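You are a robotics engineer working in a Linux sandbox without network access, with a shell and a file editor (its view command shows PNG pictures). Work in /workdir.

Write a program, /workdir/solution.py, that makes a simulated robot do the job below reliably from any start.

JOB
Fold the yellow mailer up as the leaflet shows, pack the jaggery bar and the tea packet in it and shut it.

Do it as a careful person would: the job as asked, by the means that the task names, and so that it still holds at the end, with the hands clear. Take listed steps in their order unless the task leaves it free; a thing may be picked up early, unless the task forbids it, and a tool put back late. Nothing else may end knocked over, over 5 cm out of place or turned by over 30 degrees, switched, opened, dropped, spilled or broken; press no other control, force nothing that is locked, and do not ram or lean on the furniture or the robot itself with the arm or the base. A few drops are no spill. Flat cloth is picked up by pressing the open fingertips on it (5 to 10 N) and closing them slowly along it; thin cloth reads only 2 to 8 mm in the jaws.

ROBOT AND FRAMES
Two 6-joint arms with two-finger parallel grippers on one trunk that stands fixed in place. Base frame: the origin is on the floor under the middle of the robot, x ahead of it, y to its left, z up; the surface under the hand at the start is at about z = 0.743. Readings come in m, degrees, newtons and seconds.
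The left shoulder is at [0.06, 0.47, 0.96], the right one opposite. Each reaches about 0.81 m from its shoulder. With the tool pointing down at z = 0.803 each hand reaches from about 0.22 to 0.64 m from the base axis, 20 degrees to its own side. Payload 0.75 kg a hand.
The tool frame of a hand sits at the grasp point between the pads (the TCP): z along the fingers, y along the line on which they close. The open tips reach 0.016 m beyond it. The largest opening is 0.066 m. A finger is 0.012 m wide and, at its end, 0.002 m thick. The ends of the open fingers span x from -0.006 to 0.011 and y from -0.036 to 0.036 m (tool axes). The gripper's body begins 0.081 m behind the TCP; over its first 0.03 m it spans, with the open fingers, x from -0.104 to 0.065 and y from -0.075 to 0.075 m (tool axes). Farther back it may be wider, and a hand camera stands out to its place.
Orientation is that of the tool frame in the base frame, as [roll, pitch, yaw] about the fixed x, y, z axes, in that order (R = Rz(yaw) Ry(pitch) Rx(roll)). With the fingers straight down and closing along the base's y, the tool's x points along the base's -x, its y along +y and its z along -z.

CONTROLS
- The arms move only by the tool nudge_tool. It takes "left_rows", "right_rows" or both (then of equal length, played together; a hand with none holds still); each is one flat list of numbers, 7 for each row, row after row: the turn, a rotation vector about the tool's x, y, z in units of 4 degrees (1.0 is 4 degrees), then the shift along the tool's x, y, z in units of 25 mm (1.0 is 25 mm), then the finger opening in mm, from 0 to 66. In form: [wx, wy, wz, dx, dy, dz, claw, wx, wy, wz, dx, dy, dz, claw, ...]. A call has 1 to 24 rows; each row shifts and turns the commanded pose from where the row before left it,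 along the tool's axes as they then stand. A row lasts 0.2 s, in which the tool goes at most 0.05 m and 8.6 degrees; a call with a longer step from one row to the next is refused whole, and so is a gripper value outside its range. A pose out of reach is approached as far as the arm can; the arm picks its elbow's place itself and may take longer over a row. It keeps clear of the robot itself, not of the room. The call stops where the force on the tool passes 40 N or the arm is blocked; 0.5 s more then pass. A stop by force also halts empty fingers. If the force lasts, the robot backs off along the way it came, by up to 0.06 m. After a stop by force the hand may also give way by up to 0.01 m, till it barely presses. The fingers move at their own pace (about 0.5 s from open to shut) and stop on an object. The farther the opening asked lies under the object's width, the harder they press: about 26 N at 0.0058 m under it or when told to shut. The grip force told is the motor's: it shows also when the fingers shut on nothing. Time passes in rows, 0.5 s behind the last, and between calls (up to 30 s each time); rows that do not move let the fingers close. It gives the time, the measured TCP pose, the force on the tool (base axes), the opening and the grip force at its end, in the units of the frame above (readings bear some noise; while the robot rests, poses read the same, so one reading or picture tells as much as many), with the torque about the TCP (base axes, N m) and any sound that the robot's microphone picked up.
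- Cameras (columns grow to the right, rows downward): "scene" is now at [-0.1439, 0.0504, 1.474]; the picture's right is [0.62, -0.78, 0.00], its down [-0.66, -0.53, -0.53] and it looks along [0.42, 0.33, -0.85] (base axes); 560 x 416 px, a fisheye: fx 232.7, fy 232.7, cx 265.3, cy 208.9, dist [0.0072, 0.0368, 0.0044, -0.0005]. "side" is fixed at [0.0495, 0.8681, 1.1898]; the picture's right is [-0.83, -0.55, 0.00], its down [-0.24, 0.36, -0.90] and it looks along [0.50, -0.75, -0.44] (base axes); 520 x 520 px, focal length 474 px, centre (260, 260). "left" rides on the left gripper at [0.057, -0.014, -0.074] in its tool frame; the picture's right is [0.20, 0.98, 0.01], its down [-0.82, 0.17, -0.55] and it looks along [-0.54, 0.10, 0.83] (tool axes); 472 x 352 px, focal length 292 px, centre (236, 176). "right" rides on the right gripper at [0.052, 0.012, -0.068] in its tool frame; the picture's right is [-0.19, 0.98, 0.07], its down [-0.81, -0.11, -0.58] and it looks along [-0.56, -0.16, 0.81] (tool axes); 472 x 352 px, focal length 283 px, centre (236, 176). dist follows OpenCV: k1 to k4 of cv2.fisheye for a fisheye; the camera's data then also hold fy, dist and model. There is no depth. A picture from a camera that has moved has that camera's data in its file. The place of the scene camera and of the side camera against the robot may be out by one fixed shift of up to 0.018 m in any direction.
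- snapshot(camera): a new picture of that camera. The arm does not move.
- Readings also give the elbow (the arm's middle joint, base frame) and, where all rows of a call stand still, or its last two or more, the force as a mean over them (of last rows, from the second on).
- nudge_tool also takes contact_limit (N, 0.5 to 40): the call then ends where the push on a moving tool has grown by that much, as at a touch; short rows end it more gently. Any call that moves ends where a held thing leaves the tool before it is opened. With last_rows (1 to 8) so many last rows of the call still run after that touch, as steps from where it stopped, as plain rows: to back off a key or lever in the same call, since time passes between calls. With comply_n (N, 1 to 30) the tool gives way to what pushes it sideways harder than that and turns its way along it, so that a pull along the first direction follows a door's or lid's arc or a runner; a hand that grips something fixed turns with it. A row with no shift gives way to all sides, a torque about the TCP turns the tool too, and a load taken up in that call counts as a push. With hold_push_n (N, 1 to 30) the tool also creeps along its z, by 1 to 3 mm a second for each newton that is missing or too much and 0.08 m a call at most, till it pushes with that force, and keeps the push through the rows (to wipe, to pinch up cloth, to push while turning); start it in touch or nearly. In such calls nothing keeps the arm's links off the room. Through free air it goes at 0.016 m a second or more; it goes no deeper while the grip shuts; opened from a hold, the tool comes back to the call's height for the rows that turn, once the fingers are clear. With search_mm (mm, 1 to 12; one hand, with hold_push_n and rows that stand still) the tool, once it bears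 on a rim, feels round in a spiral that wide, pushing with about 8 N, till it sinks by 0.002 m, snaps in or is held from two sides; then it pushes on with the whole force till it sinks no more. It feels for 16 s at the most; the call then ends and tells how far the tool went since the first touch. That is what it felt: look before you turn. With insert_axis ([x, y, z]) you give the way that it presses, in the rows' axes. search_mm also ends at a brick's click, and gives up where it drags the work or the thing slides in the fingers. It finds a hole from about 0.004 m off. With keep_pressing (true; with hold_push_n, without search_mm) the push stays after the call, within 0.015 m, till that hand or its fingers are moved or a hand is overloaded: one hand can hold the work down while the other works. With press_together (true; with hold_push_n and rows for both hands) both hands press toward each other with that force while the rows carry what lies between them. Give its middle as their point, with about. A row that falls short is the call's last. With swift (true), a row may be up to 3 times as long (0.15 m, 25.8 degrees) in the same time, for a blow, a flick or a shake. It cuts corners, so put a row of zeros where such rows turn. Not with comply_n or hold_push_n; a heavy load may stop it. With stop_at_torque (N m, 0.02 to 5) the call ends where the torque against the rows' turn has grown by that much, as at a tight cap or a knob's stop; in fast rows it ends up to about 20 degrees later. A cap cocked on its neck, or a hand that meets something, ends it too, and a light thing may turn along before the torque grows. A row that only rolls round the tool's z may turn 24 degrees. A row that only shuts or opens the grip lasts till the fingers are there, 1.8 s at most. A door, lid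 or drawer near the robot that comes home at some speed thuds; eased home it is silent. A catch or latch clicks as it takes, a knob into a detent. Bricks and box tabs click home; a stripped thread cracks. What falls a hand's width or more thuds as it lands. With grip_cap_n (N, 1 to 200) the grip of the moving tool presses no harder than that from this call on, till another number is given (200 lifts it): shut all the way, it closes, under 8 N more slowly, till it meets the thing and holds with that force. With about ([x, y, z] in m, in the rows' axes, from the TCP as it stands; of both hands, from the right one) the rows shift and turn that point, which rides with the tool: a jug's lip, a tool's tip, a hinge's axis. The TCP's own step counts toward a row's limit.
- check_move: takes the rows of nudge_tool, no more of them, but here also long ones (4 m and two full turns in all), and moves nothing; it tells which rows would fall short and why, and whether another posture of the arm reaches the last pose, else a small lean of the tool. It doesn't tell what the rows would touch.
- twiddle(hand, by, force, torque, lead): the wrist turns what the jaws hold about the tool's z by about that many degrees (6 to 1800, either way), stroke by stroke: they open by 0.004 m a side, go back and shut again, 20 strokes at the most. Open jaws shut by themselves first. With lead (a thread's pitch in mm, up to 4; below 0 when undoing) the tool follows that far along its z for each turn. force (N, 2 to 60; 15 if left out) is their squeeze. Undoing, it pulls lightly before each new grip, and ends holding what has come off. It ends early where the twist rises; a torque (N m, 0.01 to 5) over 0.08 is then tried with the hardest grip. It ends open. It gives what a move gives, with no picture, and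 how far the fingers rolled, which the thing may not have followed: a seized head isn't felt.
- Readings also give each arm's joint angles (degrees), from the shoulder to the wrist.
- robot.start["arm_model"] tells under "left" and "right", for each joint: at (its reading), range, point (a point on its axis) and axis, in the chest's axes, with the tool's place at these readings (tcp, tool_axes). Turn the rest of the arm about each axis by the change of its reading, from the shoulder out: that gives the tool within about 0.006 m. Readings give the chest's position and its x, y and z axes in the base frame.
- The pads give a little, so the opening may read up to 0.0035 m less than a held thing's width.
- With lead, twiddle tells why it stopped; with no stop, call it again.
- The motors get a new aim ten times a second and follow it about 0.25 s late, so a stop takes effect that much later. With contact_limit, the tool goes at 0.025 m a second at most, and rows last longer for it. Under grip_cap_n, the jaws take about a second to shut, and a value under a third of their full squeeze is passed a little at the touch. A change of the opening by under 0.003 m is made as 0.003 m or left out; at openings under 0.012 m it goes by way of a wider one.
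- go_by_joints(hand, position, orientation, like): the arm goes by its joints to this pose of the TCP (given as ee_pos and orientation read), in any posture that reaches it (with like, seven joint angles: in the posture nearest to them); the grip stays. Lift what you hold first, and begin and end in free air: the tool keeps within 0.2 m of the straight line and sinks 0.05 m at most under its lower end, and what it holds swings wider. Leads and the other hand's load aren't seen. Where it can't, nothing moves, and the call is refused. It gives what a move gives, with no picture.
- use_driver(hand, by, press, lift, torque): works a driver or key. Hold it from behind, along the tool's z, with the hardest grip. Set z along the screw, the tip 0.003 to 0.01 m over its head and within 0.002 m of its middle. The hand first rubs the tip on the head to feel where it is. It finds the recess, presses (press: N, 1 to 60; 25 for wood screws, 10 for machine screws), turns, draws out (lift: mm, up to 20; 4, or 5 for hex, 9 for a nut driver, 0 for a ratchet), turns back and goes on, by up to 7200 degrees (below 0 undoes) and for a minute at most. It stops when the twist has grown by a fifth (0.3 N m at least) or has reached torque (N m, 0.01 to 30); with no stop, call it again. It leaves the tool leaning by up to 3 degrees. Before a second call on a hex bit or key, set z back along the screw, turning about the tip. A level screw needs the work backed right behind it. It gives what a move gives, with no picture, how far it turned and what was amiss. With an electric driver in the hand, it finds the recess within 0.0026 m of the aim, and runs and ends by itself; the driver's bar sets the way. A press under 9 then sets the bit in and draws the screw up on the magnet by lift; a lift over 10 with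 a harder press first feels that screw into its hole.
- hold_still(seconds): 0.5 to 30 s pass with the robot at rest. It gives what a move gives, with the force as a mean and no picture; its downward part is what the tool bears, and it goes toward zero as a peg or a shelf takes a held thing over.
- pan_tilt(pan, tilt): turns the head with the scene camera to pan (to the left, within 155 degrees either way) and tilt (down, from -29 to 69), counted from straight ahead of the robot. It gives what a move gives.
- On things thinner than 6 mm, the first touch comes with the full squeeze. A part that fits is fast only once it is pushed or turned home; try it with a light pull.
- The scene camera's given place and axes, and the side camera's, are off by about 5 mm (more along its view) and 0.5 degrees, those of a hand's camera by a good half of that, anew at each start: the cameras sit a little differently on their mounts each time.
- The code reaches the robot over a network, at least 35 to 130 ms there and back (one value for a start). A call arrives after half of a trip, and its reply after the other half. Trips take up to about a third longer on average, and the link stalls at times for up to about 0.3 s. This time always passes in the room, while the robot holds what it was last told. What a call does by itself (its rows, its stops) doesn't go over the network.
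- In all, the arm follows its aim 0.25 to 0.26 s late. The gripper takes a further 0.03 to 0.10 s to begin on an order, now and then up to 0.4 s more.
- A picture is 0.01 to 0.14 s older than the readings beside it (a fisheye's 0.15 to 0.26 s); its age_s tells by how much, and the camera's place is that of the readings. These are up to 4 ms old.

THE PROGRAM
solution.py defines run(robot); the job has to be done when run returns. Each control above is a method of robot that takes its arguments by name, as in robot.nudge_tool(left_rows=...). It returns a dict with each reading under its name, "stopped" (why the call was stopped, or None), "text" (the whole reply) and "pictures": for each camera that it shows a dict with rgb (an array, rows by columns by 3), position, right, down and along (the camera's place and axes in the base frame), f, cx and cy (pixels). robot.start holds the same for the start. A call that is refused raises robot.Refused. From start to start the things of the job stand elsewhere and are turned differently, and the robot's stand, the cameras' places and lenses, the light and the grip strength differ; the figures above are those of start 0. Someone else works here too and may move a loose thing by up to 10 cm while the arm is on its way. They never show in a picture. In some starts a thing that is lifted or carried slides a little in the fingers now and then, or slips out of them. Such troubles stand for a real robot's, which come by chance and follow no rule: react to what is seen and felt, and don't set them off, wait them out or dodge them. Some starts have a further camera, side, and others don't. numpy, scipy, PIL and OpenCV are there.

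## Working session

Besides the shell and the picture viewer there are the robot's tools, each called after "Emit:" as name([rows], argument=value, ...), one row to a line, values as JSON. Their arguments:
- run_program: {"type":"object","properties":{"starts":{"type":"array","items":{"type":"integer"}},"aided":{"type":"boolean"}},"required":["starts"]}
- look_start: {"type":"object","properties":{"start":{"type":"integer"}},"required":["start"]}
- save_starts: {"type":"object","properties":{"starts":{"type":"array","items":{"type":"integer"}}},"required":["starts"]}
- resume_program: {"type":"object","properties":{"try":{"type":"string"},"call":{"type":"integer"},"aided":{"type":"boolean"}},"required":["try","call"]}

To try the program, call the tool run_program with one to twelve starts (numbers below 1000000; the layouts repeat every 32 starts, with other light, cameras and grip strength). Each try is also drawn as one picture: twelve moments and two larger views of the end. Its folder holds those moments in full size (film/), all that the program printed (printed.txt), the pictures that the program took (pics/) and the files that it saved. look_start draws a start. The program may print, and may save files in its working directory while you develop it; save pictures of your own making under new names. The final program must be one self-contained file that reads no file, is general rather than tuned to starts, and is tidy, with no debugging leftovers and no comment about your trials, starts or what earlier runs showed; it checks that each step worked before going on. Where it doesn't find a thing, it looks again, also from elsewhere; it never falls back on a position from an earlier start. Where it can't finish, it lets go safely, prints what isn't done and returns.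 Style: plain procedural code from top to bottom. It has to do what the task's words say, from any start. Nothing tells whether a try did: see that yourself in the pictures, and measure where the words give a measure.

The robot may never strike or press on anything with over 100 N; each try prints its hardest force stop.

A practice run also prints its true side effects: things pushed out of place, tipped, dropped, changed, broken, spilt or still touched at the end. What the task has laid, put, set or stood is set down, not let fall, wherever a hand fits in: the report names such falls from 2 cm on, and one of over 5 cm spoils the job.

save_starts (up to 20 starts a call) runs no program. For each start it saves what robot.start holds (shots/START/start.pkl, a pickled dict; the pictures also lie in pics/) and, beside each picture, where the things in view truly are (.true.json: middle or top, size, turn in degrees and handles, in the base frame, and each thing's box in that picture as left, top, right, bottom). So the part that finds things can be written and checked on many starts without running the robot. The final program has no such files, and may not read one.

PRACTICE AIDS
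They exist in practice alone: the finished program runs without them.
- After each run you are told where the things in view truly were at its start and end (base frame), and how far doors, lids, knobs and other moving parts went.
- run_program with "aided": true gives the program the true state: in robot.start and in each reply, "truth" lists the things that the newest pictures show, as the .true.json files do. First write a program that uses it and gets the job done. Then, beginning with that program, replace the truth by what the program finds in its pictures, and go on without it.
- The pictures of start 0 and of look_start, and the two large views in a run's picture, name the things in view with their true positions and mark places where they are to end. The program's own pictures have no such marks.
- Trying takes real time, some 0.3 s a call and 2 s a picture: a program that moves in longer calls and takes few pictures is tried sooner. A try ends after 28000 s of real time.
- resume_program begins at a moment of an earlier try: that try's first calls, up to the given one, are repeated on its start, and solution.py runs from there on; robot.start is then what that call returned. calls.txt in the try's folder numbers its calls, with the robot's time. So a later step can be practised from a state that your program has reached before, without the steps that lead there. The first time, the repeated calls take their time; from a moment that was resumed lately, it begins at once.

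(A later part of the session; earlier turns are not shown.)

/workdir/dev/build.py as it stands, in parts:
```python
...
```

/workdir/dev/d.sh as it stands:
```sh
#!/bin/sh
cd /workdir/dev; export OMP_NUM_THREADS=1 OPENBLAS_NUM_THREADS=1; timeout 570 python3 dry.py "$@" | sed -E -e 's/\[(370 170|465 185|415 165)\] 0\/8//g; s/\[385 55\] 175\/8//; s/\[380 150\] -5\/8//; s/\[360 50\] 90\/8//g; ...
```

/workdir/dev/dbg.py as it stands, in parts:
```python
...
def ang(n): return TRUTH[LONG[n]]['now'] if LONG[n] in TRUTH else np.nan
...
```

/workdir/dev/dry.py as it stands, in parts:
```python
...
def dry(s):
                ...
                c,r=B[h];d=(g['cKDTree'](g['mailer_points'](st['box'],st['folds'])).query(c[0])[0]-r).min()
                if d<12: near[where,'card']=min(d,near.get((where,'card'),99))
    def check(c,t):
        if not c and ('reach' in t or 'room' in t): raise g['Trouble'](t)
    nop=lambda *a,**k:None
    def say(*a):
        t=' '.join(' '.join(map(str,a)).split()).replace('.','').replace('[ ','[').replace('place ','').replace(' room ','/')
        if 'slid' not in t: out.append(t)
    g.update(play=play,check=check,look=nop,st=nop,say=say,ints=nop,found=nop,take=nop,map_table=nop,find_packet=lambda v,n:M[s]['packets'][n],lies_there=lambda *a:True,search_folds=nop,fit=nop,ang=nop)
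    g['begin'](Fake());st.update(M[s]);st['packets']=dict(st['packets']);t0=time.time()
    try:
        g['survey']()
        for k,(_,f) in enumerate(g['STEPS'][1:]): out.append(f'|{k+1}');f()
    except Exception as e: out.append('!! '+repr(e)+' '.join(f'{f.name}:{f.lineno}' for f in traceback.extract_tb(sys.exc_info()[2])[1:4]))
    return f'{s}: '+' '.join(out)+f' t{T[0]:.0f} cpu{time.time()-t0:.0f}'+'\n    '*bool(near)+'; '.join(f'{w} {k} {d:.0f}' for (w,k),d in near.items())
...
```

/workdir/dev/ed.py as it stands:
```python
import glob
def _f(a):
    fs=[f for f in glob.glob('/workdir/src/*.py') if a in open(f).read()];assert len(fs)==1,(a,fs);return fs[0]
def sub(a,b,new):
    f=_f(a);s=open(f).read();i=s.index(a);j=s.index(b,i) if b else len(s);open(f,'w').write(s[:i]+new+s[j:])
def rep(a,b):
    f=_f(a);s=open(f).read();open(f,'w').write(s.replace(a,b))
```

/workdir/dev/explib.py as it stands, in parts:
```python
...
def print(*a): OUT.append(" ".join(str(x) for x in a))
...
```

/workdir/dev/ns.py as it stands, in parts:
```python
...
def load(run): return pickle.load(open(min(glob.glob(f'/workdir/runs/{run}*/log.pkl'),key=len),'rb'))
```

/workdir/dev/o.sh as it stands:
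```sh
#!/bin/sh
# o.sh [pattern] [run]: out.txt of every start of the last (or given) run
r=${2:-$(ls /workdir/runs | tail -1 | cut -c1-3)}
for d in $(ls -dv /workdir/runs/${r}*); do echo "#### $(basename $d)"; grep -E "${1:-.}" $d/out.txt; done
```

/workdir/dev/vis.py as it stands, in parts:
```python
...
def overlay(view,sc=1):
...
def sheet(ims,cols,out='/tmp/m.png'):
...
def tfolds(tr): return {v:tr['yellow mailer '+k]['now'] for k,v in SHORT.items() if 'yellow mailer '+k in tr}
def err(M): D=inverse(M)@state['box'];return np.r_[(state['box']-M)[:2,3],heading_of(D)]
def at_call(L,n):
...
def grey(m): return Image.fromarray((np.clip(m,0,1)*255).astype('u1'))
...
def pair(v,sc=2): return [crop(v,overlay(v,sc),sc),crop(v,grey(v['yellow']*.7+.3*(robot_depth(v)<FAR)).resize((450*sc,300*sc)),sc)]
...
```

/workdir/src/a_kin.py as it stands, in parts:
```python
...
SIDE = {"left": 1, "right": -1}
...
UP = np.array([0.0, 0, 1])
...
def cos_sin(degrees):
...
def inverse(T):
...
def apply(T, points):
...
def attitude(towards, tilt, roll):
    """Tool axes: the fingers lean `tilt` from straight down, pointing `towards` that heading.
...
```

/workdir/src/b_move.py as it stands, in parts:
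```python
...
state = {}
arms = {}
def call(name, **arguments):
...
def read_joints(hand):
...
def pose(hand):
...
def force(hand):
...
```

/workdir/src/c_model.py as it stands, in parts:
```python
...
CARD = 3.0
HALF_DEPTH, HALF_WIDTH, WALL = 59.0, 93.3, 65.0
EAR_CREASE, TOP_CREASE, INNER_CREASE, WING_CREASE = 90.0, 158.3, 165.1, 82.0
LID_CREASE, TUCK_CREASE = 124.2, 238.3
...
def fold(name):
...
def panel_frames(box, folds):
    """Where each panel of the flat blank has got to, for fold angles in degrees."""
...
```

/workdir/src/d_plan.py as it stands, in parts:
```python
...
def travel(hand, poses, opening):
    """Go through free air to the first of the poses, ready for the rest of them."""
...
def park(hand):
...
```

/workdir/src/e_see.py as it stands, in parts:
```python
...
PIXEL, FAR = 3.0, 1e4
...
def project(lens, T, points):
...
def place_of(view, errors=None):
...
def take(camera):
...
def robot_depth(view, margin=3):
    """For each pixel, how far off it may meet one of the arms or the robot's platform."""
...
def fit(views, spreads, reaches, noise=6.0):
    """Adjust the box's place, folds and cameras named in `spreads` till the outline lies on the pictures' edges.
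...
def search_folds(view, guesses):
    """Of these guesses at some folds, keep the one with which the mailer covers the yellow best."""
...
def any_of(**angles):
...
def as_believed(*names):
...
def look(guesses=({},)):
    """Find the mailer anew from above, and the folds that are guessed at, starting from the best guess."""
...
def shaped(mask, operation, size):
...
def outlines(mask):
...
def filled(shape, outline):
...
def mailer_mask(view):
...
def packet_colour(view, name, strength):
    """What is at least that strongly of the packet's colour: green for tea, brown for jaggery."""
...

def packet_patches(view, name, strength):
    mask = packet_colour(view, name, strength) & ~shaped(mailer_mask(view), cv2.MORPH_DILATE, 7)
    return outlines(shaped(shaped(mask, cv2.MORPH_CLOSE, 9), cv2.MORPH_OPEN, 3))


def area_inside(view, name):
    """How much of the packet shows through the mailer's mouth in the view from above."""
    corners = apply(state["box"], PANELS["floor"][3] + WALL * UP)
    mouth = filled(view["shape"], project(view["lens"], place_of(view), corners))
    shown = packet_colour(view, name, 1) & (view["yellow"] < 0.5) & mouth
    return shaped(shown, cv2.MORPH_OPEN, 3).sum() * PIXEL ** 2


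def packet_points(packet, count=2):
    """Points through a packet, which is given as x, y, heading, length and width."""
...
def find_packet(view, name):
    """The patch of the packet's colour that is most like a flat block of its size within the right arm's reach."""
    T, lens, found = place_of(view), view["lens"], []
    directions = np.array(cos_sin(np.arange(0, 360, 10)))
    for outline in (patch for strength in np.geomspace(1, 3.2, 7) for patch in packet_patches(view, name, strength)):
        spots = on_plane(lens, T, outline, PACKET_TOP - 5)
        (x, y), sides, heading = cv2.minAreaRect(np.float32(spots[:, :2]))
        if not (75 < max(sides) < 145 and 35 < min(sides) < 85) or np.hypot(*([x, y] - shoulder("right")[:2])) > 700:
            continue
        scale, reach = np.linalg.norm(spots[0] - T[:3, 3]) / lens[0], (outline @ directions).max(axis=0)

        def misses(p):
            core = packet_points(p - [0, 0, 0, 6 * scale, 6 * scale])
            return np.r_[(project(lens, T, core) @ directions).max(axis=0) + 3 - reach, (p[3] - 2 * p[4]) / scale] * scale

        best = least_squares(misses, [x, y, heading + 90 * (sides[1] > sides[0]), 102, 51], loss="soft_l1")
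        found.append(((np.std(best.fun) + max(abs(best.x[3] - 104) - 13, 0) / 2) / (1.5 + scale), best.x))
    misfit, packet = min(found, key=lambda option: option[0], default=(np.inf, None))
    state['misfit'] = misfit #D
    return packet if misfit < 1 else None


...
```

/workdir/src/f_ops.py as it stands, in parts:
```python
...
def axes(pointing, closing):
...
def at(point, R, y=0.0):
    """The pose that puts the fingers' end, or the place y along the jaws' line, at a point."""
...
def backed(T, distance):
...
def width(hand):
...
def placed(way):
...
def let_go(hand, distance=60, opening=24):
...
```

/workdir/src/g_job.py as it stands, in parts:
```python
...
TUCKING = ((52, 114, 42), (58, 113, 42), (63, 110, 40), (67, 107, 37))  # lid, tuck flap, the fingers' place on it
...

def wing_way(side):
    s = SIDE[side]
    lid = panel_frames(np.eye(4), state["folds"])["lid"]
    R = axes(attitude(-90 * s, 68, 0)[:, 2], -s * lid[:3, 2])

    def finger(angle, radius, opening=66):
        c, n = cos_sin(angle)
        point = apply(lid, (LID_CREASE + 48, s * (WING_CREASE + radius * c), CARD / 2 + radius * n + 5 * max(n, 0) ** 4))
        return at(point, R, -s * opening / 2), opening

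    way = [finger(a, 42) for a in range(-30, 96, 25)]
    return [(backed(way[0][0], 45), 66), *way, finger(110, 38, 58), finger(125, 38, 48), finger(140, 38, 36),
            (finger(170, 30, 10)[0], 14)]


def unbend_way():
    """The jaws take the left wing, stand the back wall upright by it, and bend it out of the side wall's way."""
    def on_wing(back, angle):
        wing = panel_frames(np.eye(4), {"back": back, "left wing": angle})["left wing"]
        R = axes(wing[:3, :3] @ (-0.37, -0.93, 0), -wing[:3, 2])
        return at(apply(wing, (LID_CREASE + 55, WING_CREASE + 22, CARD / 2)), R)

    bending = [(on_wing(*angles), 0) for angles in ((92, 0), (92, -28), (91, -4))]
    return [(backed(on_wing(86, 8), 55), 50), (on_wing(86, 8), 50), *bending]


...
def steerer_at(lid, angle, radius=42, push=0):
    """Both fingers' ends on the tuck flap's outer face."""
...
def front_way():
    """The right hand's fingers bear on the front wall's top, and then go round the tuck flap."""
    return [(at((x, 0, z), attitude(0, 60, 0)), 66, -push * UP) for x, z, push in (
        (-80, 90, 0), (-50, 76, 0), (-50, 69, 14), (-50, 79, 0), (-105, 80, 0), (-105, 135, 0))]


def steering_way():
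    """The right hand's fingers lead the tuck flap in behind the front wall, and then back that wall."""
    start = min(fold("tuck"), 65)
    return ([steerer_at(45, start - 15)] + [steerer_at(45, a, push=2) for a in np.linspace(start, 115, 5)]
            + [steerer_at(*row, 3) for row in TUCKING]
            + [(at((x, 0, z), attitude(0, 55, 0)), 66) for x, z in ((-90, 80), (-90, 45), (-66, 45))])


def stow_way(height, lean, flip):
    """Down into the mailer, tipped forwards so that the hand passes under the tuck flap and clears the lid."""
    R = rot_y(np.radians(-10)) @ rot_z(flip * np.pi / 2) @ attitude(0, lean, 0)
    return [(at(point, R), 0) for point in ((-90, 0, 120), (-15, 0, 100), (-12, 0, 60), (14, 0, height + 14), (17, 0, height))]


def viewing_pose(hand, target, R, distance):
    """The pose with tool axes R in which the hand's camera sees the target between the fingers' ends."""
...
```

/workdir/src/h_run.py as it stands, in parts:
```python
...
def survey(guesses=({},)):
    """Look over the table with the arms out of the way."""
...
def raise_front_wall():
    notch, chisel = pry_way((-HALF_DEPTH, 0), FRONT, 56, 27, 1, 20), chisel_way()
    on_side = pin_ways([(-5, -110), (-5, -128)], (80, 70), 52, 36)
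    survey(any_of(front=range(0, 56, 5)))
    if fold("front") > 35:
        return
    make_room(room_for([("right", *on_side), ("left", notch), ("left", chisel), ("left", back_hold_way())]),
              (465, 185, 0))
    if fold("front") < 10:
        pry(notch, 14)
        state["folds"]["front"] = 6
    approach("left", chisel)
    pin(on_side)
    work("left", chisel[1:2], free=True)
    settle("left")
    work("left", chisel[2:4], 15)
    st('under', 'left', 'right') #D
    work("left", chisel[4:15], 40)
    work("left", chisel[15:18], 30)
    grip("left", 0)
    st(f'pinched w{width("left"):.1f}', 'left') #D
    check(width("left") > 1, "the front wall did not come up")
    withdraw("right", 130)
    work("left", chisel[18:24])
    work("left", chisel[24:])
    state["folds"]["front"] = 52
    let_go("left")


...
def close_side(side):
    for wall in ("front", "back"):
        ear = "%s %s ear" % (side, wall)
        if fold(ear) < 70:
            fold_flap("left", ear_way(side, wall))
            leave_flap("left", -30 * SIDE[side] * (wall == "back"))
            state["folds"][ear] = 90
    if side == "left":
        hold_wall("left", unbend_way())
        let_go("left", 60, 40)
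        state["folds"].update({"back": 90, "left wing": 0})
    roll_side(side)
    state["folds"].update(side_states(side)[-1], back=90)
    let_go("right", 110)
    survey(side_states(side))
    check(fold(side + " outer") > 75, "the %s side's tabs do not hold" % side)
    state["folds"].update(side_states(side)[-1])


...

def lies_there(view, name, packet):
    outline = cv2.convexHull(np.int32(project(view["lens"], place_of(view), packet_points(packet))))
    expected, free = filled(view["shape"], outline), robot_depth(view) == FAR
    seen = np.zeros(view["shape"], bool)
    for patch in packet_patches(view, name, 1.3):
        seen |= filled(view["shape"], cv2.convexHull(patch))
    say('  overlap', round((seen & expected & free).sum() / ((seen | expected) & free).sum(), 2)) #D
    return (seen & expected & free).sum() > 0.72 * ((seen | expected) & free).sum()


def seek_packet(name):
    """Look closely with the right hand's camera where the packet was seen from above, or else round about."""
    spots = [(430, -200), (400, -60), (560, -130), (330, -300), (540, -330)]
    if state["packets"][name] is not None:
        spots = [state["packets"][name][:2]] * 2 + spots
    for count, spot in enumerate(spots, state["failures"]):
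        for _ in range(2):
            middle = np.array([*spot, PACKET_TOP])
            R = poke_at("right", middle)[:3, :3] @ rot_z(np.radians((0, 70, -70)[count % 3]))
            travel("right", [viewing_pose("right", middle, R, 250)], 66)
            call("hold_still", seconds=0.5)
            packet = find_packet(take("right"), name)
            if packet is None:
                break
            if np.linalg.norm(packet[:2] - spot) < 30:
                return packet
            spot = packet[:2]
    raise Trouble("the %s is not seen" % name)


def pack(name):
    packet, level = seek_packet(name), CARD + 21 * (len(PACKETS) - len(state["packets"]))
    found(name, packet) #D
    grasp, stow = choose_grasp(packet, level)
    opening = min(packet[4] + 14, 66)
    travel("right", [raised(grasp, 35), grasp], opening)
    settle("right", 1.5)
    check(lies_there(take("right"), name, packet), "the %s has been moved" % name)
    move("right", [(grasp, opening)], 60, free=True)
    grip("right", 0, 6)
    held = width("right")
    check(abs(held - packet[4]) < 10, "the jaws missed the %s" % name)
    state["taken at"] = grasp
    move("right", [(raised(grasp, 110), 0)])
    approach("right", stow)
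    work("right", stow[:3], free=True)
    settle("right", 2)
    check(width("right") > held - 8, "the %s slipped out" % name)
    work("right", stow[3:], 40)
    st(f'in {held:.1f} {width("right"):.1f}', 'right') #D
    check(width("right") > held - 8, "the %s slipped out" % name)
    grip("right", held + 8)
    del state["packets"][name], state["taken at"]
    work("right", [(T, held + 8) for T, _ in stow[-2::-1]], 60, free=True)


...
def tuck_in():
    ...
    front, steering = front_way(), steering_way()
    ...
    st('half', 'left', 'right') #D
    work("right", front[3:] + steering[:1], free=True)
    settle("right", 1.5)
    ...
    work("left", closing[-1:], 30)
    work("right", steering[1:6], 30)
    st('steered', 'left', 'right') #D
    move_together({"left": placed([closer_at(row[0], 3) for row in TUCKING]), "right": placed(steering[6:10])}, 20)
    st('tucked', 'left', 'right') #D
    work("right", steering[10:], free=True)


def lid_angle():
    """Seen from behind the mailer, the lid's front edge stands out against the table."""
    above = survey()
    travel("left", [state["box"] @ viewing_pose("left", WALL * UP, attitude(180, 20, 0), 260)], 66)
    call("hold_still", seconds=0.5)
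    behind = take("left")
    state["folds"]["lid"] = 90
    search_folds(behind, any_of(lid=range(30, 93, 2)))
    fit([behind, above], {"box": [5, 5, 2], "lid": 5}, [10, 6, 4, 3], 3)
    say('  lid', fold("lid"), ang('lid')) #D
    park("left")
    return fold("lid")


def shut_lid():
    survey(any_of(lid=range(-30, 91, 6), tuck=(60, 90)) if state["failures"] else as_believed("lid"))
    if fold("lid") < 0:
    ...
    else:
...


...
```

```bash
cd /workdir/dev; python3 - <<'E'
from vis import *
import pickle,glob
L=pickle.load(open('/workdir/runs/063_start128/log.pkl','rb'))
for i in range(383,392):
    e=L[i]
    if e['tag']=='snapshot': continue
    at_call(L,i);h='right';B=inverse(state['box']);t={x['name']:x for x in e.get('truth',[])}
    print(i,(B@pose(h))[:3,3].round(),(B@arms[h]['goal'])[:3,3].round(),round(width(h)),np.degrees(read_joints(h)).round(),(B[:3,:3]@force(h)).round(),(B[:3,:3]@force('left')).round(),(B@pose('left'))[:3,3].round(),{k:v for k,v in tfolds(t).items() if k in('lid','right wing')})
print([T[:3,3].round() for T,_ in wing_way('right')])
E
cd ..; for r in 062 063; do dev/o.sh 'ploughed r|look.*lid:-2.* lid=-2' $r | cut -c1-70 | tr '\n' ' ' | sed 's/####/\n/g'; done
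```

```text
383 [-60. -83. 124.] [-60. -84. 127.] 24 [ 59.  32.  89.  43.  25. 119.] [ 3.  7. -1.] [ 6. -1. -1.] [ 80.  51. 113.] {'lid': -23.8}
385 [ 116. -155.  237.] [ 117. -155.  240.] 66 [ 32.  31.  82.  77.  47. -60.] [-1.  1. -3.] [ 6.  1. -1.] [ 78.  54. 113.] {'lid': -23.8, 'right wing': 0.0}
386 [ 132. -164.  105.] [ 131. -165.  104.] 66 [  30.   46.   85.   96.   48. -100.] [1. 0. 2.] [ 6. -0. -2.] [ 78.  53. 113.] {'lid': -23.8, 'right wing': 0.0}
388 [ 131. -124.   88.] [ 131. -123.   87.] 66 [ 34.  52.  76.  96.  45. -97.] [-4. -3.  3.] [ 5.  1. -2.] [ 78.  54. 113.] {'lid': -23.8, 'right wing': 0.0}
389 [ 97. -70. 109.] [ 78. -55. 116.] 36 [ 41.  50.  74.  97.  36. -92.] [ -4. -18.   3.] [ 3. 12. -0.] [ 84.  69. 113.] {'lid': -23.7, 'right wing': 36.8}
390 [ 98. -63. 109.] [ 84. -52. 112.] 13 [ 42.  52.  71.  95.  37. -89.] [ -2. -14.   2.] [ 3. 10. -1.] [ 83.  66. 113.] {'lid': -23.7, 'right wing': 38.0}
391 [ 92. -58. 109.] [ 84. -52. 112.] 0 [ 42.  52.  71.  95.  37. -89.] [-3. -9.  2.] [ 2.  4. -1.] [ 79.  58. 114.] {'lid': -23.5, 'right wing': 37.0}
[array([ 131., -165.,  104.]), array([ 131., -123.,   87.]), array([ 116., -128.,   95.]), array([ 101., -126.,  104.]), array([  86., -116.,  112.]), array([  75., -101.,  118.]), array([ 72., -83., 120.]), array([ 75., -73., 118.]), array([ 76., -63., 117.]), array([ 78., -55., 116.]), array([ 84., -52., 112.])]

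 062_start0 
 062_start1 357 look 0.8 lid:-29 lid=-23 362 ploughed r[71 -53 117]f[-4 -5 3] M[1 -5 3] Rw=143 
 062_start4 337 look 0.9 lid:-28 lid=-24 342 ploughed r[74 -54 116]f[-5 -6 2] M[0 -2 1] t2 Rw=141 
 062_start6 411 ploughed r[75 -55 117]f[-5 -6 3] M[1 -4 3] t2 Rw=144 
 062_start7 359 look 0.9 lid:-27 lid=-24 364 ploughed r[73 -54 117]f[-4 -6 2] M[0 -2 1] Rw=140 
 062_start8 
 062_start10 
 062_start28 413 look 0.9 lid:-27 lid=-24 418 ploughed r[74 -53 117]f[-5 -6 2] M[0 -3 0] Rw=140 
 063_start128 384 look 0.9 lid:-29 lid=-24 389 ploughed r[106 -79 109]f[-2 -19 3] M[-3 17 -4] t2 Rw=37 
 063_start136 356 ploughed r[73 -54 117]f[-5 -5 2] M[2 -5 3] t2 Rw=143 
 063_start138 373 ploughed r[71 -56 115]f[-5 -6 2] M[3 -4 3] t2 Rw=140 
 063_start139 350 look 0.9 lid:-29 lid=-23 355 ploughed r[72 -55 116]f[-5 -6 2] M[2 -3 3] Rw=142 
 063_start140 350 look 0.9 lid:-27 lid=-23 355 ploughed r[71 -53 117]f[-5 -6 3] M[1 -4 2] Rw=141 
 063_start141 374 ploughed r[73 -56 117]f[-5 -6 3] M[2 -2 2] Rw=141 
 063_start142 362 look 0.9 lid:-28 lid=-24 367 ploughed r[74 -54 119]f[-5 -6 1] M[0 -3 2] t2 Rw=143 
 063_start143 368 look 0.9 lid:-28 lid=-22 373 ploughed r[72 -54 117]f[-6 -5 3] M[1 -5 3] Rw=140 
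 063_start144 371 look 0.9 lid:-29 lid=-23 376 ploughed r[73 -56 116]f[-5 -5 2] M[2 -2 2] t2 Rw=141 
 063_start145 357 look 0.8 lid:-28 lid=-22 362 ploughed r[70 -56 117]f[-6 -6 3] M[3 -4 3] Rw=136 
```

```bash
cd /workdir/dev; python3 - <<'E'
from vis import *
import pickle,glob
ims=[]
L=pickle.load(open('/workdir/runs/063_start140/log.pkl','rb'))
v=at_call(L,381);ims.append(overlay(v));ims.append(grey(packet_colour(v,'jaggery bar',1.3)*.7+.3*(robot_depth(v)<FAR)))
L=pickle.load(open('/workdir/runs/063_start139/log.pkl','rb'))
i=next(i for i in range(434,442) if L[i]['tag']=='snapshot' and 'left' in L[i]['pictures'])
v=at_call(L,i);state['folds']['lid']=91;print({k:round(x) for k,x in state['folds'].items()});ims.append(overlay(v));ims.append(grey(v['yellow']*.7+.3*(robot_depth(v)<FAR)))
sheet(ims,2)
E
cd ..; dev/o.sh 'overlap' | tr '\n' ' '
```

```text
{'floor': 0, 'front': 90, 'back': 90, 'lid': 91, 'tuck': 88, 'left outer': 90, 'left top': 80, 'left inner': 100, 'left front ear': 90, 'left back ear': 90, 'left wing': 100, 'right outer': 90, 'right top': 80, 'right inner': 100, 'right front ear': 90, 'right back ear': 90, 'right wing': 100}
#### 063_start128 #### 063_start136 overlap 0.93 overlap 0.93 #### 063_start138 overlap 0.73 overlap 0.94 #### 063_start139 overlap 0.81 overlap 0.93 #### 063_start140 overlap 0.58 overlap 0.59 overlap 0.57 #### 063_start141 overlap 0.95 overlap 0.91 #### 063_start142 overlap 0.93 overlap 0.95 #### 063_start143 overlap 0.97 overlap 0.95 #### 063_start144 overlap 0.78 overlap 0.93 #### 063_start145 overlap 0.97 overlap 0.77 
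```

View /tmp/m.png

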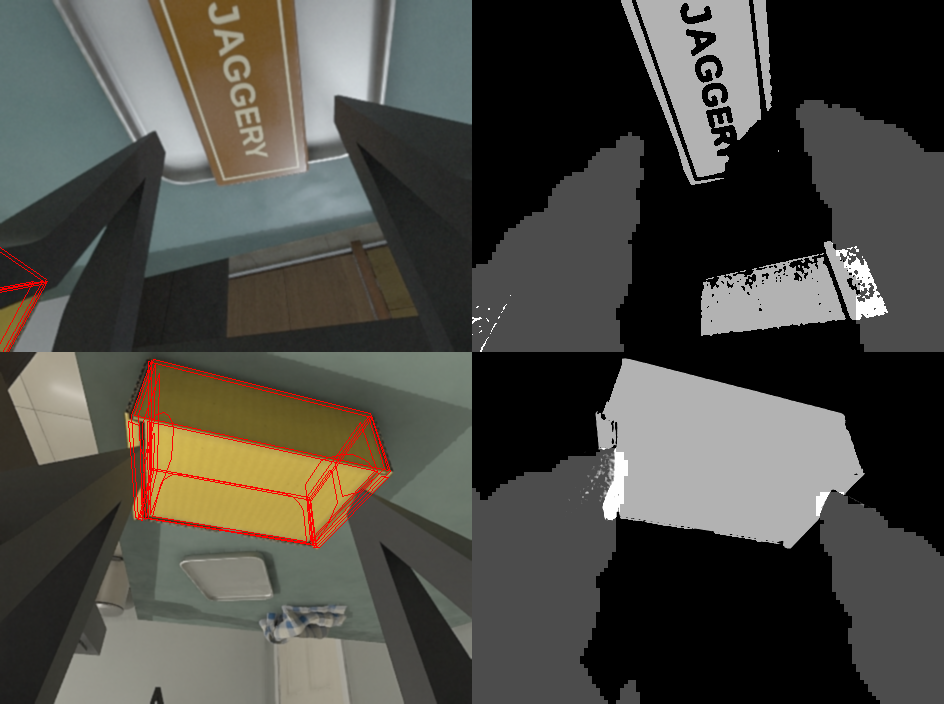

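```bash
cd /workdir/dev; python3 - <<'E'
from vis import *
import pickle,glob
L=pickle.load(open('/workdir/runs/063_start139/log.pkl','rb'))
print([(i,L[i]['tag'],list(L[i].get('pictures',{}))) for i in range(433,442)])
i=next(i for i in range(434,442) if L[i]['tag']=='snapshot' and 'left' in L[i]['pictures'])
j=next(j for j in range(i,0,-1) if L[j]['tag']=='snapshot' and 'scene' in L[j]['pictures'])
a=at_call(L,j)
for vs in 'b','a','ab':
    v=at_call(L,i);state['folds']=dict(state['folds'],lid=90);b0=state['box']
    search_folds(v,any_of(lid=range(30,93,2)));print(fold('lid'))
    print(vs,fit([{'a':a,'b':v}[k] for k in vs], {"box": [5, 5, 2], "lid": 5}, [10, 6, 4, 3], 3).ravel(),fold('lid'),err(b0))
state['folds']['lid']=91;state['box']=b0
sheet(pair(a,3),2)
E
```

```text
[(433, 'nudge_tool', []), (434, 'snapshot', ['scene']), (435, 'nudge_tool', []), (436, 'nudge_tool', []), (437, 'snapshot', ['scene']), (438, 'nudge_tool', []), (439, 'hold_still', []), (440, 'snapshot', ['left']), (441, 'nudge_tool', [])]
92
b [  1. 640.] 92.0 [-0.3 -0.  -0.3]
92
a [   0.6 1080. ] 83.16319893723436 [0.6 1.1 0.2]
92
ab [   0.6 1110.     0.7  535. ] 82.23767679004314 [ 0.1  0.3 -0. ]
```

View /tmp/m.png

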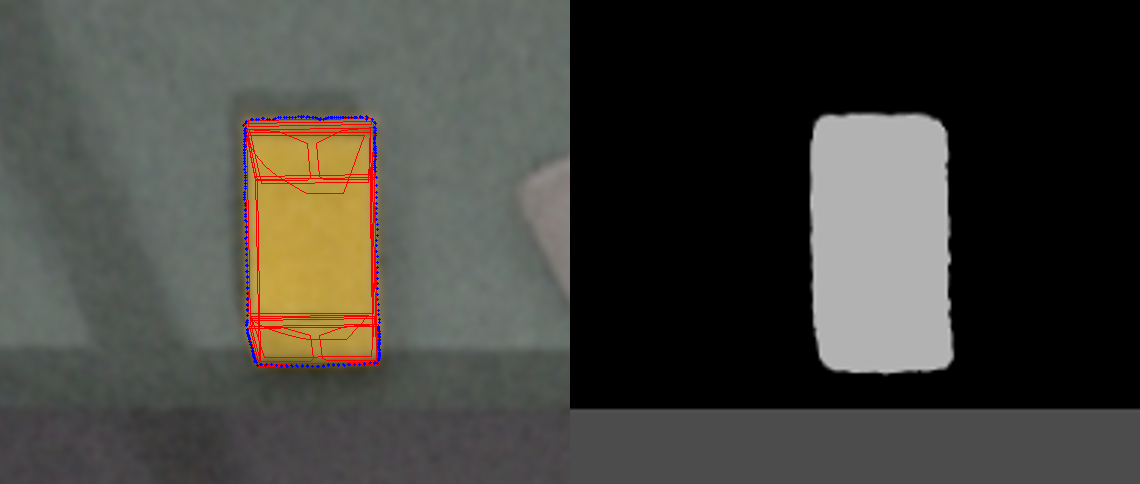

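```bash
cd /workdir/dev; python3 - <<'E'
from vis import *
import pickle,glob
for d in sorted(glob.glob('/workdir/runs/06[23]*')):
    L=pickle.load(open(d+'/log.pkl','rb'));o=[]
    for i,e in enumerate(L):
        if e['tag']=='snapshot' and 'left' in e['pictures'] and e['state']['step']==7:
            v=at_call(L,i);state['folds']=dict(state['folds'],lid=90)
            search_folds(v,any_of(lid=range(30,93,2)));s=fold('lid')
            r=fit([v], {"box": [5, 5, 2], "lid": 5}, [10, 6, 4, 3], 3)[0]
            o.append(f"{s:.0f}/{fold('lid'):.0f}({r[0]:.1f},{r[1]:.0f})")
    if o: print(d[-12:],*o)
E
```

```text
s/062_start1 92/92(0.9,595) 92/92(0.9,635) 92/92(0.9,595)
/062_start28 92/92(0.8,550)
s/062_start4 92/92(0.9,485) 92/92(0.9,465) 92/92(0.9,485)
s/062_start6 90/91(1.0,655)
s/062_start7 92/92(0.9,570)
063_start138 30/30(0.7,430) 30/30(0.7,435) 30/30(0.3,180)
063_start139 92/92(1.0,640) 92/92(1.0,640) 92/92(1.0,620)
063_start141 92/92(1.0,655) 92/92(1.0,655) 92/92(1.0,670)
063_start143 92/92(1.0,605) 92/92(1.0,610) 92/92(1.0,610)
063_start144 92/92(0.8,580)
063_start145 92/92(1.0,645) 92/92(1.0,635) 92/92(1.0,635)
```

```bash
cd /workdir/dev; python3 - <<'E'
from ed import *
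sub('def lid_angle','def shut_lid','''def lid_angle():
    """Seen from behind the mailer, the lid's front edge stands out against the table."""
    survey()
    travel("left", [state["box"] @ viewing_pose("left", WALL * UP, attitude(180, 20, 0), 260)], 66)
    call("hold_still", seconds=0.5)
    view = take("left")
    search_folds(view, any_of(lid=range(30, 93, 2)))
    fit([view], {"box": [5, 5, 2], "lid": 5}, [10, 6, 4, 3], 3)
    say('  lid', round(fold("lid")), ang('lid')) #D
    park("left")
    return fold("lid")


''')
sub('def lies_there','def seek_packet','''def overlap(view, name, packet):
    """How well a patch of the packet's colour matches the packet at its place, from 0 to 1."""
    outline = cv2.convexHull(np.int32(project(view["lens"], place_of(view), packet_points(packet))))
    expected, free = filled(view["shape"], outline), robot_depth(view) == FAR
    patches = [filled(view["shape"], cv2.convexHull(patch)) for patch in packet_patches(view, name)]
    return max([(seen & expected & free).sum() / ((seen | expected) & free).sum() for seen in patches], default=0)


''')
rep('''    check(lies_there(take("right"), name, packet), "the %s has been moved" % name)''','''    check(overlap(take("right"), name, packet) > 0.72, "the %s has been moved" % name)''')
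sub('def packet_patches','def area_inside','''def packet_patches(view, name):
    """Outlines of the packet's colour outside the mailer, from faint to strong."""
    outside = ~shaped(mailer_mask(view), cv2.MORPH_DILATE, 7)
    masks = [packet_colour(view, name, strength) & outside for strength in np.geomspace(1, 3.2, 7)]
    return [patch for mask in masks for patch in outlines(shaped(shaped(mask, cv2.MORPH_CLOSE, 9), cv2.MORPH_OPEN, 3))]


''')
rep('''    for outline in (patch for strength in np.geomspace(1, 3.2, 7) for patch in packet_patches(view, name, strength)):''','''    for outline in packet_patches(view, name):''')
sub('def wing_way','def unbend_way','''def wing_way(side):
    """As with an ear, one finger ploughs the lid's wing round till both press it flat on the lid."""
    s = SIDE[side]
    lid = panel_frames(np.eye(4), state["folds"])["lid"]
    R = axes(attitude(-90 * s, 68, 0)[:, 2], -s * lid[:3, 2])

    def finger(angle, radius, opening=66, push=0):
        c, n = cos_sin(angle)
        point = (LID_CREASE + 50, s * (WING_CREASE + radius * c), CARD / 2 + radius * n + 5 * max(n, 0) ** 4)
        return at(apply(lid, point), R, -s * opening / 2), opening, lid[:3, :3] @ (0, -s * n, c) * push

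    way = [finger(-28, 42), finger(-5, 42)] + [finger(a, 44, push=2) for a in range(15, 96, 20)]
    way += [finger(110, 40, 58, 2), finger(125, 38, 48, 1), finger(140, 38, 36)]
    return [(backed(way[0][0], 45), 66), *way, (finger(170, 30, 10)[0], 14)]


''')
rep('''    let_go("right", 110)
    look(as_believed("lid"))
''','''    let_go("right", 110)
''')
sub('def steering_way','def stow_way','''def steering_way():
    """The right hand's fingers go round the tuck flap's edge, lead it in behind the front wall and back that wall."""
    start = min(fold("tuck"), 65)
    return ([steerer_at(42, start + 10, 95), steerer_at(42, start - 32, 95), steerer_at(42, start - 32)]
            + [steerer_at(45, a, push=2) for a in np.linspace(start, 115, 5)]
            + [steerer_at(*row, 3) for row in TUCKING]
            + [(at((x, 0, z), attitude(0, 55, 0)), 66) for x, z in ((-90, 80), (-90, 45), (-66, 45))])


''')
rep('''    """The right hand's fingers bear on the front wall's top, and then go round the tuck flap."""''','''    """The right hand's fingers bear on the front wall's top, and draw back from it."""''')
rep('''(-50, 79, 0), (-105, 80, 0), (-105, 135, 0))]''','''(-50, 79, 0), (-105, 80, 0))]''')
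rep('''front[3:] + steering[:1], free=True)''','''front[3:] + steering[:3], free=True)''')
rep('''steering[1:6], 30)''','''steering[3:8], 30)''')
rep('''placed(steering[6:10])''','''placed(steering[8:12])''')
rep('''steering[10:], free=True)''','''steering[12:], free=True)''')
rep('''tuck=(60, 90)) if state''','''tuck=(0, 30, 60, 90)) if state''')
E
sed -i 's/lies_there=lambda \*a:True/overlap=lambda *a:1/' dry.py
python3 - <<'E'
from vis import *
import pickle,glob
o=[]
for d in sorted(glob.glob('/workdir/runs/06[123]*')):
    L=pickle.load(open(d+'/log.pkl','rb'));last=None
    for i,e in enumerate(L):
        if e['tag']=='snapshot' and 'right' in e['pictures'] and e['state']['step']==6:
            v=at_call(L,i);n=next(iter(state['packets']))
            if pose('right')[2,3]>90: last=find_packet(v,n)
            elif last is not None:
                s=np.array([*cos_sin(last[2]+90),0,0,0])
                o.append('%.2f/%.2f'%(overlap(v,n,last),max(overlap(v,n,last+k*s) for k in(-8,8))))
print(*o)
E
cd ..; dev/d.sh 0 8 10 14 2>/dev/null
```

```text
0: |1 [335 180] 0/8 |2 [455 255] -2/6 |3 [355 180] -7/8 |4 [375 120] 175/5 |5 |6 [360 80] 104/8 grasp 17 6 grasp 10 6 |7 [360 80] 104/8 lid 90 None t682 cpu26
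8: |1 [325 240] 12/7 |2 [465 260] -9/5 |3 [360 230] -5/7 |4 [375 120] 175/5 |5 |6 [315 65] 97/8 grasp 0 7 grasp 0 7 |7 [315 65] 97/8 lid 90 None t684 cpu37
10: |1 [445 125] 35/8 tight 3 tight 3 |2 [480 170] 0/8 |3 [475 165] 0/8 |4 [400 110] 175/4 |5 [395 135] -5/8 |6 [375 80] 92/5 grasp 16 6 grasp 10 6 |7 [375 80] 92/5 lid 90 None t698 cpu19
 pack:1804 plat 12; pack:1805 plat 12
14: |1 |2 |3 |4 |5 |6 grasp 0 7 grasp 0 7 |7 lid 90 None t667 cpu2Traceback (most recent call last):
  File "<stdin>", line 8, in <module>
  File "/workdir/dev/vis.py", line 27, in at_call
    if len(old)<3: learn_colours([v]);state['colours'][c]=(*old,state['colours'][c][2])
                   ~~~~~~~~~~~~~^^^^^
  File "<string>", line 718, in learn_colours
  File "<string>", line 31, in check
ns.Trouble: nothing yellow is seen
```

```bash
cd /workdir/dev; python3 - <<'E'
from vis import *
import pickle,glob
o=[]
for d in sorted(glob.glob('/workdir/runs/06[23]*')):
    L=pickle.load(open(d+'/log.pkl','rb'));last=None
    for i,e in enumerate(L):
        if e['tag']=='snapshot' and 'right' in e['pictures'] and e['state']['step']==6:
            v=at_call(L,i);n=next(iter(state['packets']))
            if pose('right')[2,3]>90: last=find_packet(v,n)
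            elif last is not None:
                s=np.array([*cos_sin(last[2]+90),0,0,0])
                o.append('%.2f/%.2f'%(overlap(v,n,last),max(overlap(v,n,last+k*s) for k in(-8,8))))
print(*o)
E
cd ..; dev/o.sh 'pried.*F=' | grep -v '###' | cut -c1-90; dev/o.sh '^[0-9]+ (rolled|shut w|down w)' | grep -v '###' | cut -c1-80 | awk 'NR%3==1' | head -20
```

```text
0.99/0.73 0.99/0.74 0.97/0.73 0.93/0.74 0.97/0.74 0.88/0.81 0.96/0.75 0.98/0.75 0.92/0.73 0.90/0.68 0.97/0.78 0.95/0.74 0.92/0.74 0.96/0.72 0.83/0.80 0.98/0.78 0.93/0.74 0.96/0.70 0.92/0.74 0.96/0.71 0.94/0.72 0.95/0.73 0.95/0.73 0.96/0.72 0.95/0.74 0.89/0.75 0.93/0.76 0.97/0.70 0.85/0.66
190 pried w35.9 [2.8 -0.7 0.6] l[-72 3 11]f[1 0 12] M[6 -1 0] F=6
165 pried w47.6 [2.2 -0.3 0.9] l[-74 3 14]f[0 1 16] M[5 0 0] F=8 B=88
182 pried w39.3 [-0.1 -1.4 0.4] l[-70 3 13]f[0 1 17] M[4 -2 0] F=5 B=89
164 pried w58.6 [2.9 -1.2 -0.3] l[-80 2 16]f[-13 7 24] M[8 -1 1] F=31
169 pried w61.2 [0.6 -0.4 -0.1] l[-79 3 17]f[-13 11 26] M[5 -1 0] F=32
184 pried w54.0 [2.2 0.9 0.8] l[-83 2 16]f[-12 6 23] M[10 0 0] F=36
179 pried w29.8 [-1.9 -1.5 1.] l[-72 2 11]f[0 1 14] F=4 B=89
183 pried w37.0 [2.6 -0.7 0.9] l[-70 4 12]f[-3 2 16] M[4 -1 0] F=8 B=88
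179 pried w45.2 [3.2 -1.3 0.7] l[-77 3 13]f[1 1 15] M[10 -1 0] F=8 B=88
171 pried w32.7 [1.9 0.7 -0.1] l[-73 4 10]f[1 0 13] M[4 0 0] F=8 B=89
267 rolled w36 l[2 83 11]f[0 -2 3] F=90 Lo=89 Lt=98 Li=64 Lfe=90
328 rolled w37 l[2 -84 13]f[-2 1 2] Ro=89 Rt=98 Ri=63 Rfe=90 Rbe=90
238 rolled w37 l[-2 85 12]f[0 -5 6] M[4 -2 0] F=90 Lo=89 Lt=98 Li=64 Lfe=90
294 rolled w36 l[3 -84 13]f[0 3 4] Ro=89 Rt=98 Ri=63 Rfe=90 Rbe=90
255 rolled w36 l[-1 84 12]f[0 -4 3] M[3 -1 0] F=90 Lo=89 Lt=98 Li=64 Lfe=90
310 rolled w36 l[5 -85 14]f[-1 3 4] M[-3 0 0] Ro=89 Rt=98 Ri=63 Rfe=90 Rbe=90
236 rolled w36 l[-4 84 13]f[1 -4 5] M[6 -2 0] F=90 Lo=89 Lt=98 Li=63 Lfe=90 Rbe=
293 rolled w37 l[3 -84 15]f[0 2 4] M[-2 1 0] Ro=89 Rt=98 Ri=63 Rfe=90 Rbe=90
238 rolled w36 l[1 84 12]f[1 -3 3] M[2 0 0] F=89 Lo=89 Lt=98 Li=64 Lfe=90
294 rolled w37 l[1 -84 15]f[-3 3 2] Ro=89 Rt=98 Ri=62 Rfe=90 Rbe=90
256 rolled w36 l[-1 85 12]f[1 -3 4] M[4 -1 1] F=90 Lo=89 Lt=92 Li=71 Lfe=90
313 rolled w36 l[4 -84 15]f[-2 3 5] M[-4 1 0] Ro=89 Rt=98 Ri=64
250 rolled w37 l[-1 85 15]f[1 -3 5] M[5 -2 0] F=90 Lo=89 Lt=95 Li=67 Lfe=90 Rbe=
305 rolled w36 l[3 -83 15]f[0 2 4] M[-2 -1 0] Ro=89 Rt=98 Ri=63 Rfe=90
254 rolled w37 l[0 84 13]f[0 -3 5] M[2 -1 0] F=90 Lo=89 Lt=97 Li=64 Lfe=90
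309 rolled w37 l[-1 -84 14]f[-2 3 4] M[2 3 1] F=90 Ro=89 Rt=98 Ri=63 Rfe=90 Rbe=
257 rolled w36 l[-2 84 12]f[0 -3 4] M[4 0 0] F=90 Lo=89 Lt=98 Li=64 Lfe=90
313 rolled w36 l[4 -82 10]f[0 2 2] F=90 Lt=77 Ro=89 Rt=98 Ri=62 Rfe=90 Rbe=90
244 rolled w37 l[2 84 13]f[0 -4 6] F=89 Lo=89 Lt=98 Li=64 Lfe=90
300 rolled w36 l[1 -83 12]f[-1 2 3] F=90 Ro=89 Rt=98 Ri=63 Rfe=90 Rbe=90
```

```bash
cd /workdir; for d in runs/063*; do sed -n '/step 2/,/step 3/p' $d/out.txt | grep -E 'pried|under|look.*F=|pinched|!!' | sed -E 's/\[[^]]*\]//g; s/^[0-9]+ //; s/ (l|r)f//g; s/ M//; s/ +/ /g' | cut -c1-40 | tr '\n' ';'; echo; done; for d in runs/063*; do sed -n '/step 1/,/step 2/p' $d/out.txt | grep -E 'pried|under|look.*(B|Lw)=|forked|pressed|!!' | sed -E 's/\[[^]]*\]//g; s/^[0-9]+ //; s/ (l|r)f//g; s/ M//; s/[LR]be=-?[0-9]+//g; s/look [01].[0-9]//; s/ +/ /g' | cut -c1-40 | tr '\n' ';'; echo; done
```

```text
pried w35.9 F=6;under B=87;pinched w1.9 F=48;
pried w47.6 F=8 B=88;under;pinched w2.0 F=48;
pried w39.3 F=5 B=89;under F=9;pinched w1.8 F=48;
pried w58.6 F=31;look 0.8 F=9;under;pinched w1.9 F=48 B=90;
pried w61.2 F=32;look 0.8 F=10;under;pinched w2.0 F=48;
!! 169 stopped in row 20 (left hand): th;pried w54.0 F=36;look 0.7 F=14;under;pinched w1.8 F=47;
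pried w29.8 F=4 B=89;under F=7;pinched w1.9 F=48;
pried w37.0 F=8 B=88;under F=10;pinched w1.9 F=48;
pried w45.2 F=8 B=88;under F=10;pinched w1.7 F=48;
pried w32.7 F=8 B=89;under F=10;pinched w1.9 F=48;
pried w61.4 Lw=31; Lw=10;under Lw=16;forked B=76 lid=9 Lw=12; back:32 B=30 lid=1;pressed 24 B=152 ;
pried w62.4 Lw=32; Lw=10;under Lw=16;forked B=79 lid=8 Lw=14; back:34 B=32;pressed 24 B=152 ;
pried w62.0 Lw=31; Lw=10;under Lw=15;forked B=77 lid=8 Lw=13; back:33 B=30 lid=1;pressed 24 B=152 ;
pried w61.5 Lw=31; Lw=10;under Lw=16;forked B=78 lid=8 Lw=13; back:35 B=31 lid=1;pressed 24 B=152 ;
pried w59.3 Lw=30; Lw=10;under Lw=16;forked B=76 lid=8 Lw=12; back:32 B=30 lid=1;pressed 21 B=152 ;
pried w63.0 Lw=32; Lw=10;under Lw=17;forked B=78 lid=8 Lw=13; back:35 B=31 lid=1;pressed 27 B=152 ;
pried w60.5 Lw=31; Lw=10;under Lw=16;forked B=78 lid=8 Lw=13; back:34 B=31 lid=1;pressed 27 B=152 ;
pried w58.8 Lw=30; Lw=10;under Lw=16;forked B=78 lid=8 Lw=13; back:34 B=31 lid=1;pressed 24 B=152 ;
pried w62.1 Lw=32; Lw=10;under Lw=17;forked B=79 lid=8 Lw=13; back:35 B=32 lid=1;pressed 21 B=152 ;
pried w62.3 Lw=32; Lw=10;under Lw=16;forked B=79 lid=8 Lw=13; back:33 B=32 lid=1;pressed 24 B=152 ;
```

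```bash
cd /workdir/dev; python3 - <<'E'
from ed import *
rep('FRONT, 56, 27, 1, 20)','FRONT, 56, 24, 1, 21)')
E
cd ..; python3 dev/build.py 'MAXFAIL=3'; cp -r src bak/src_064
```

```text
(no output)
```

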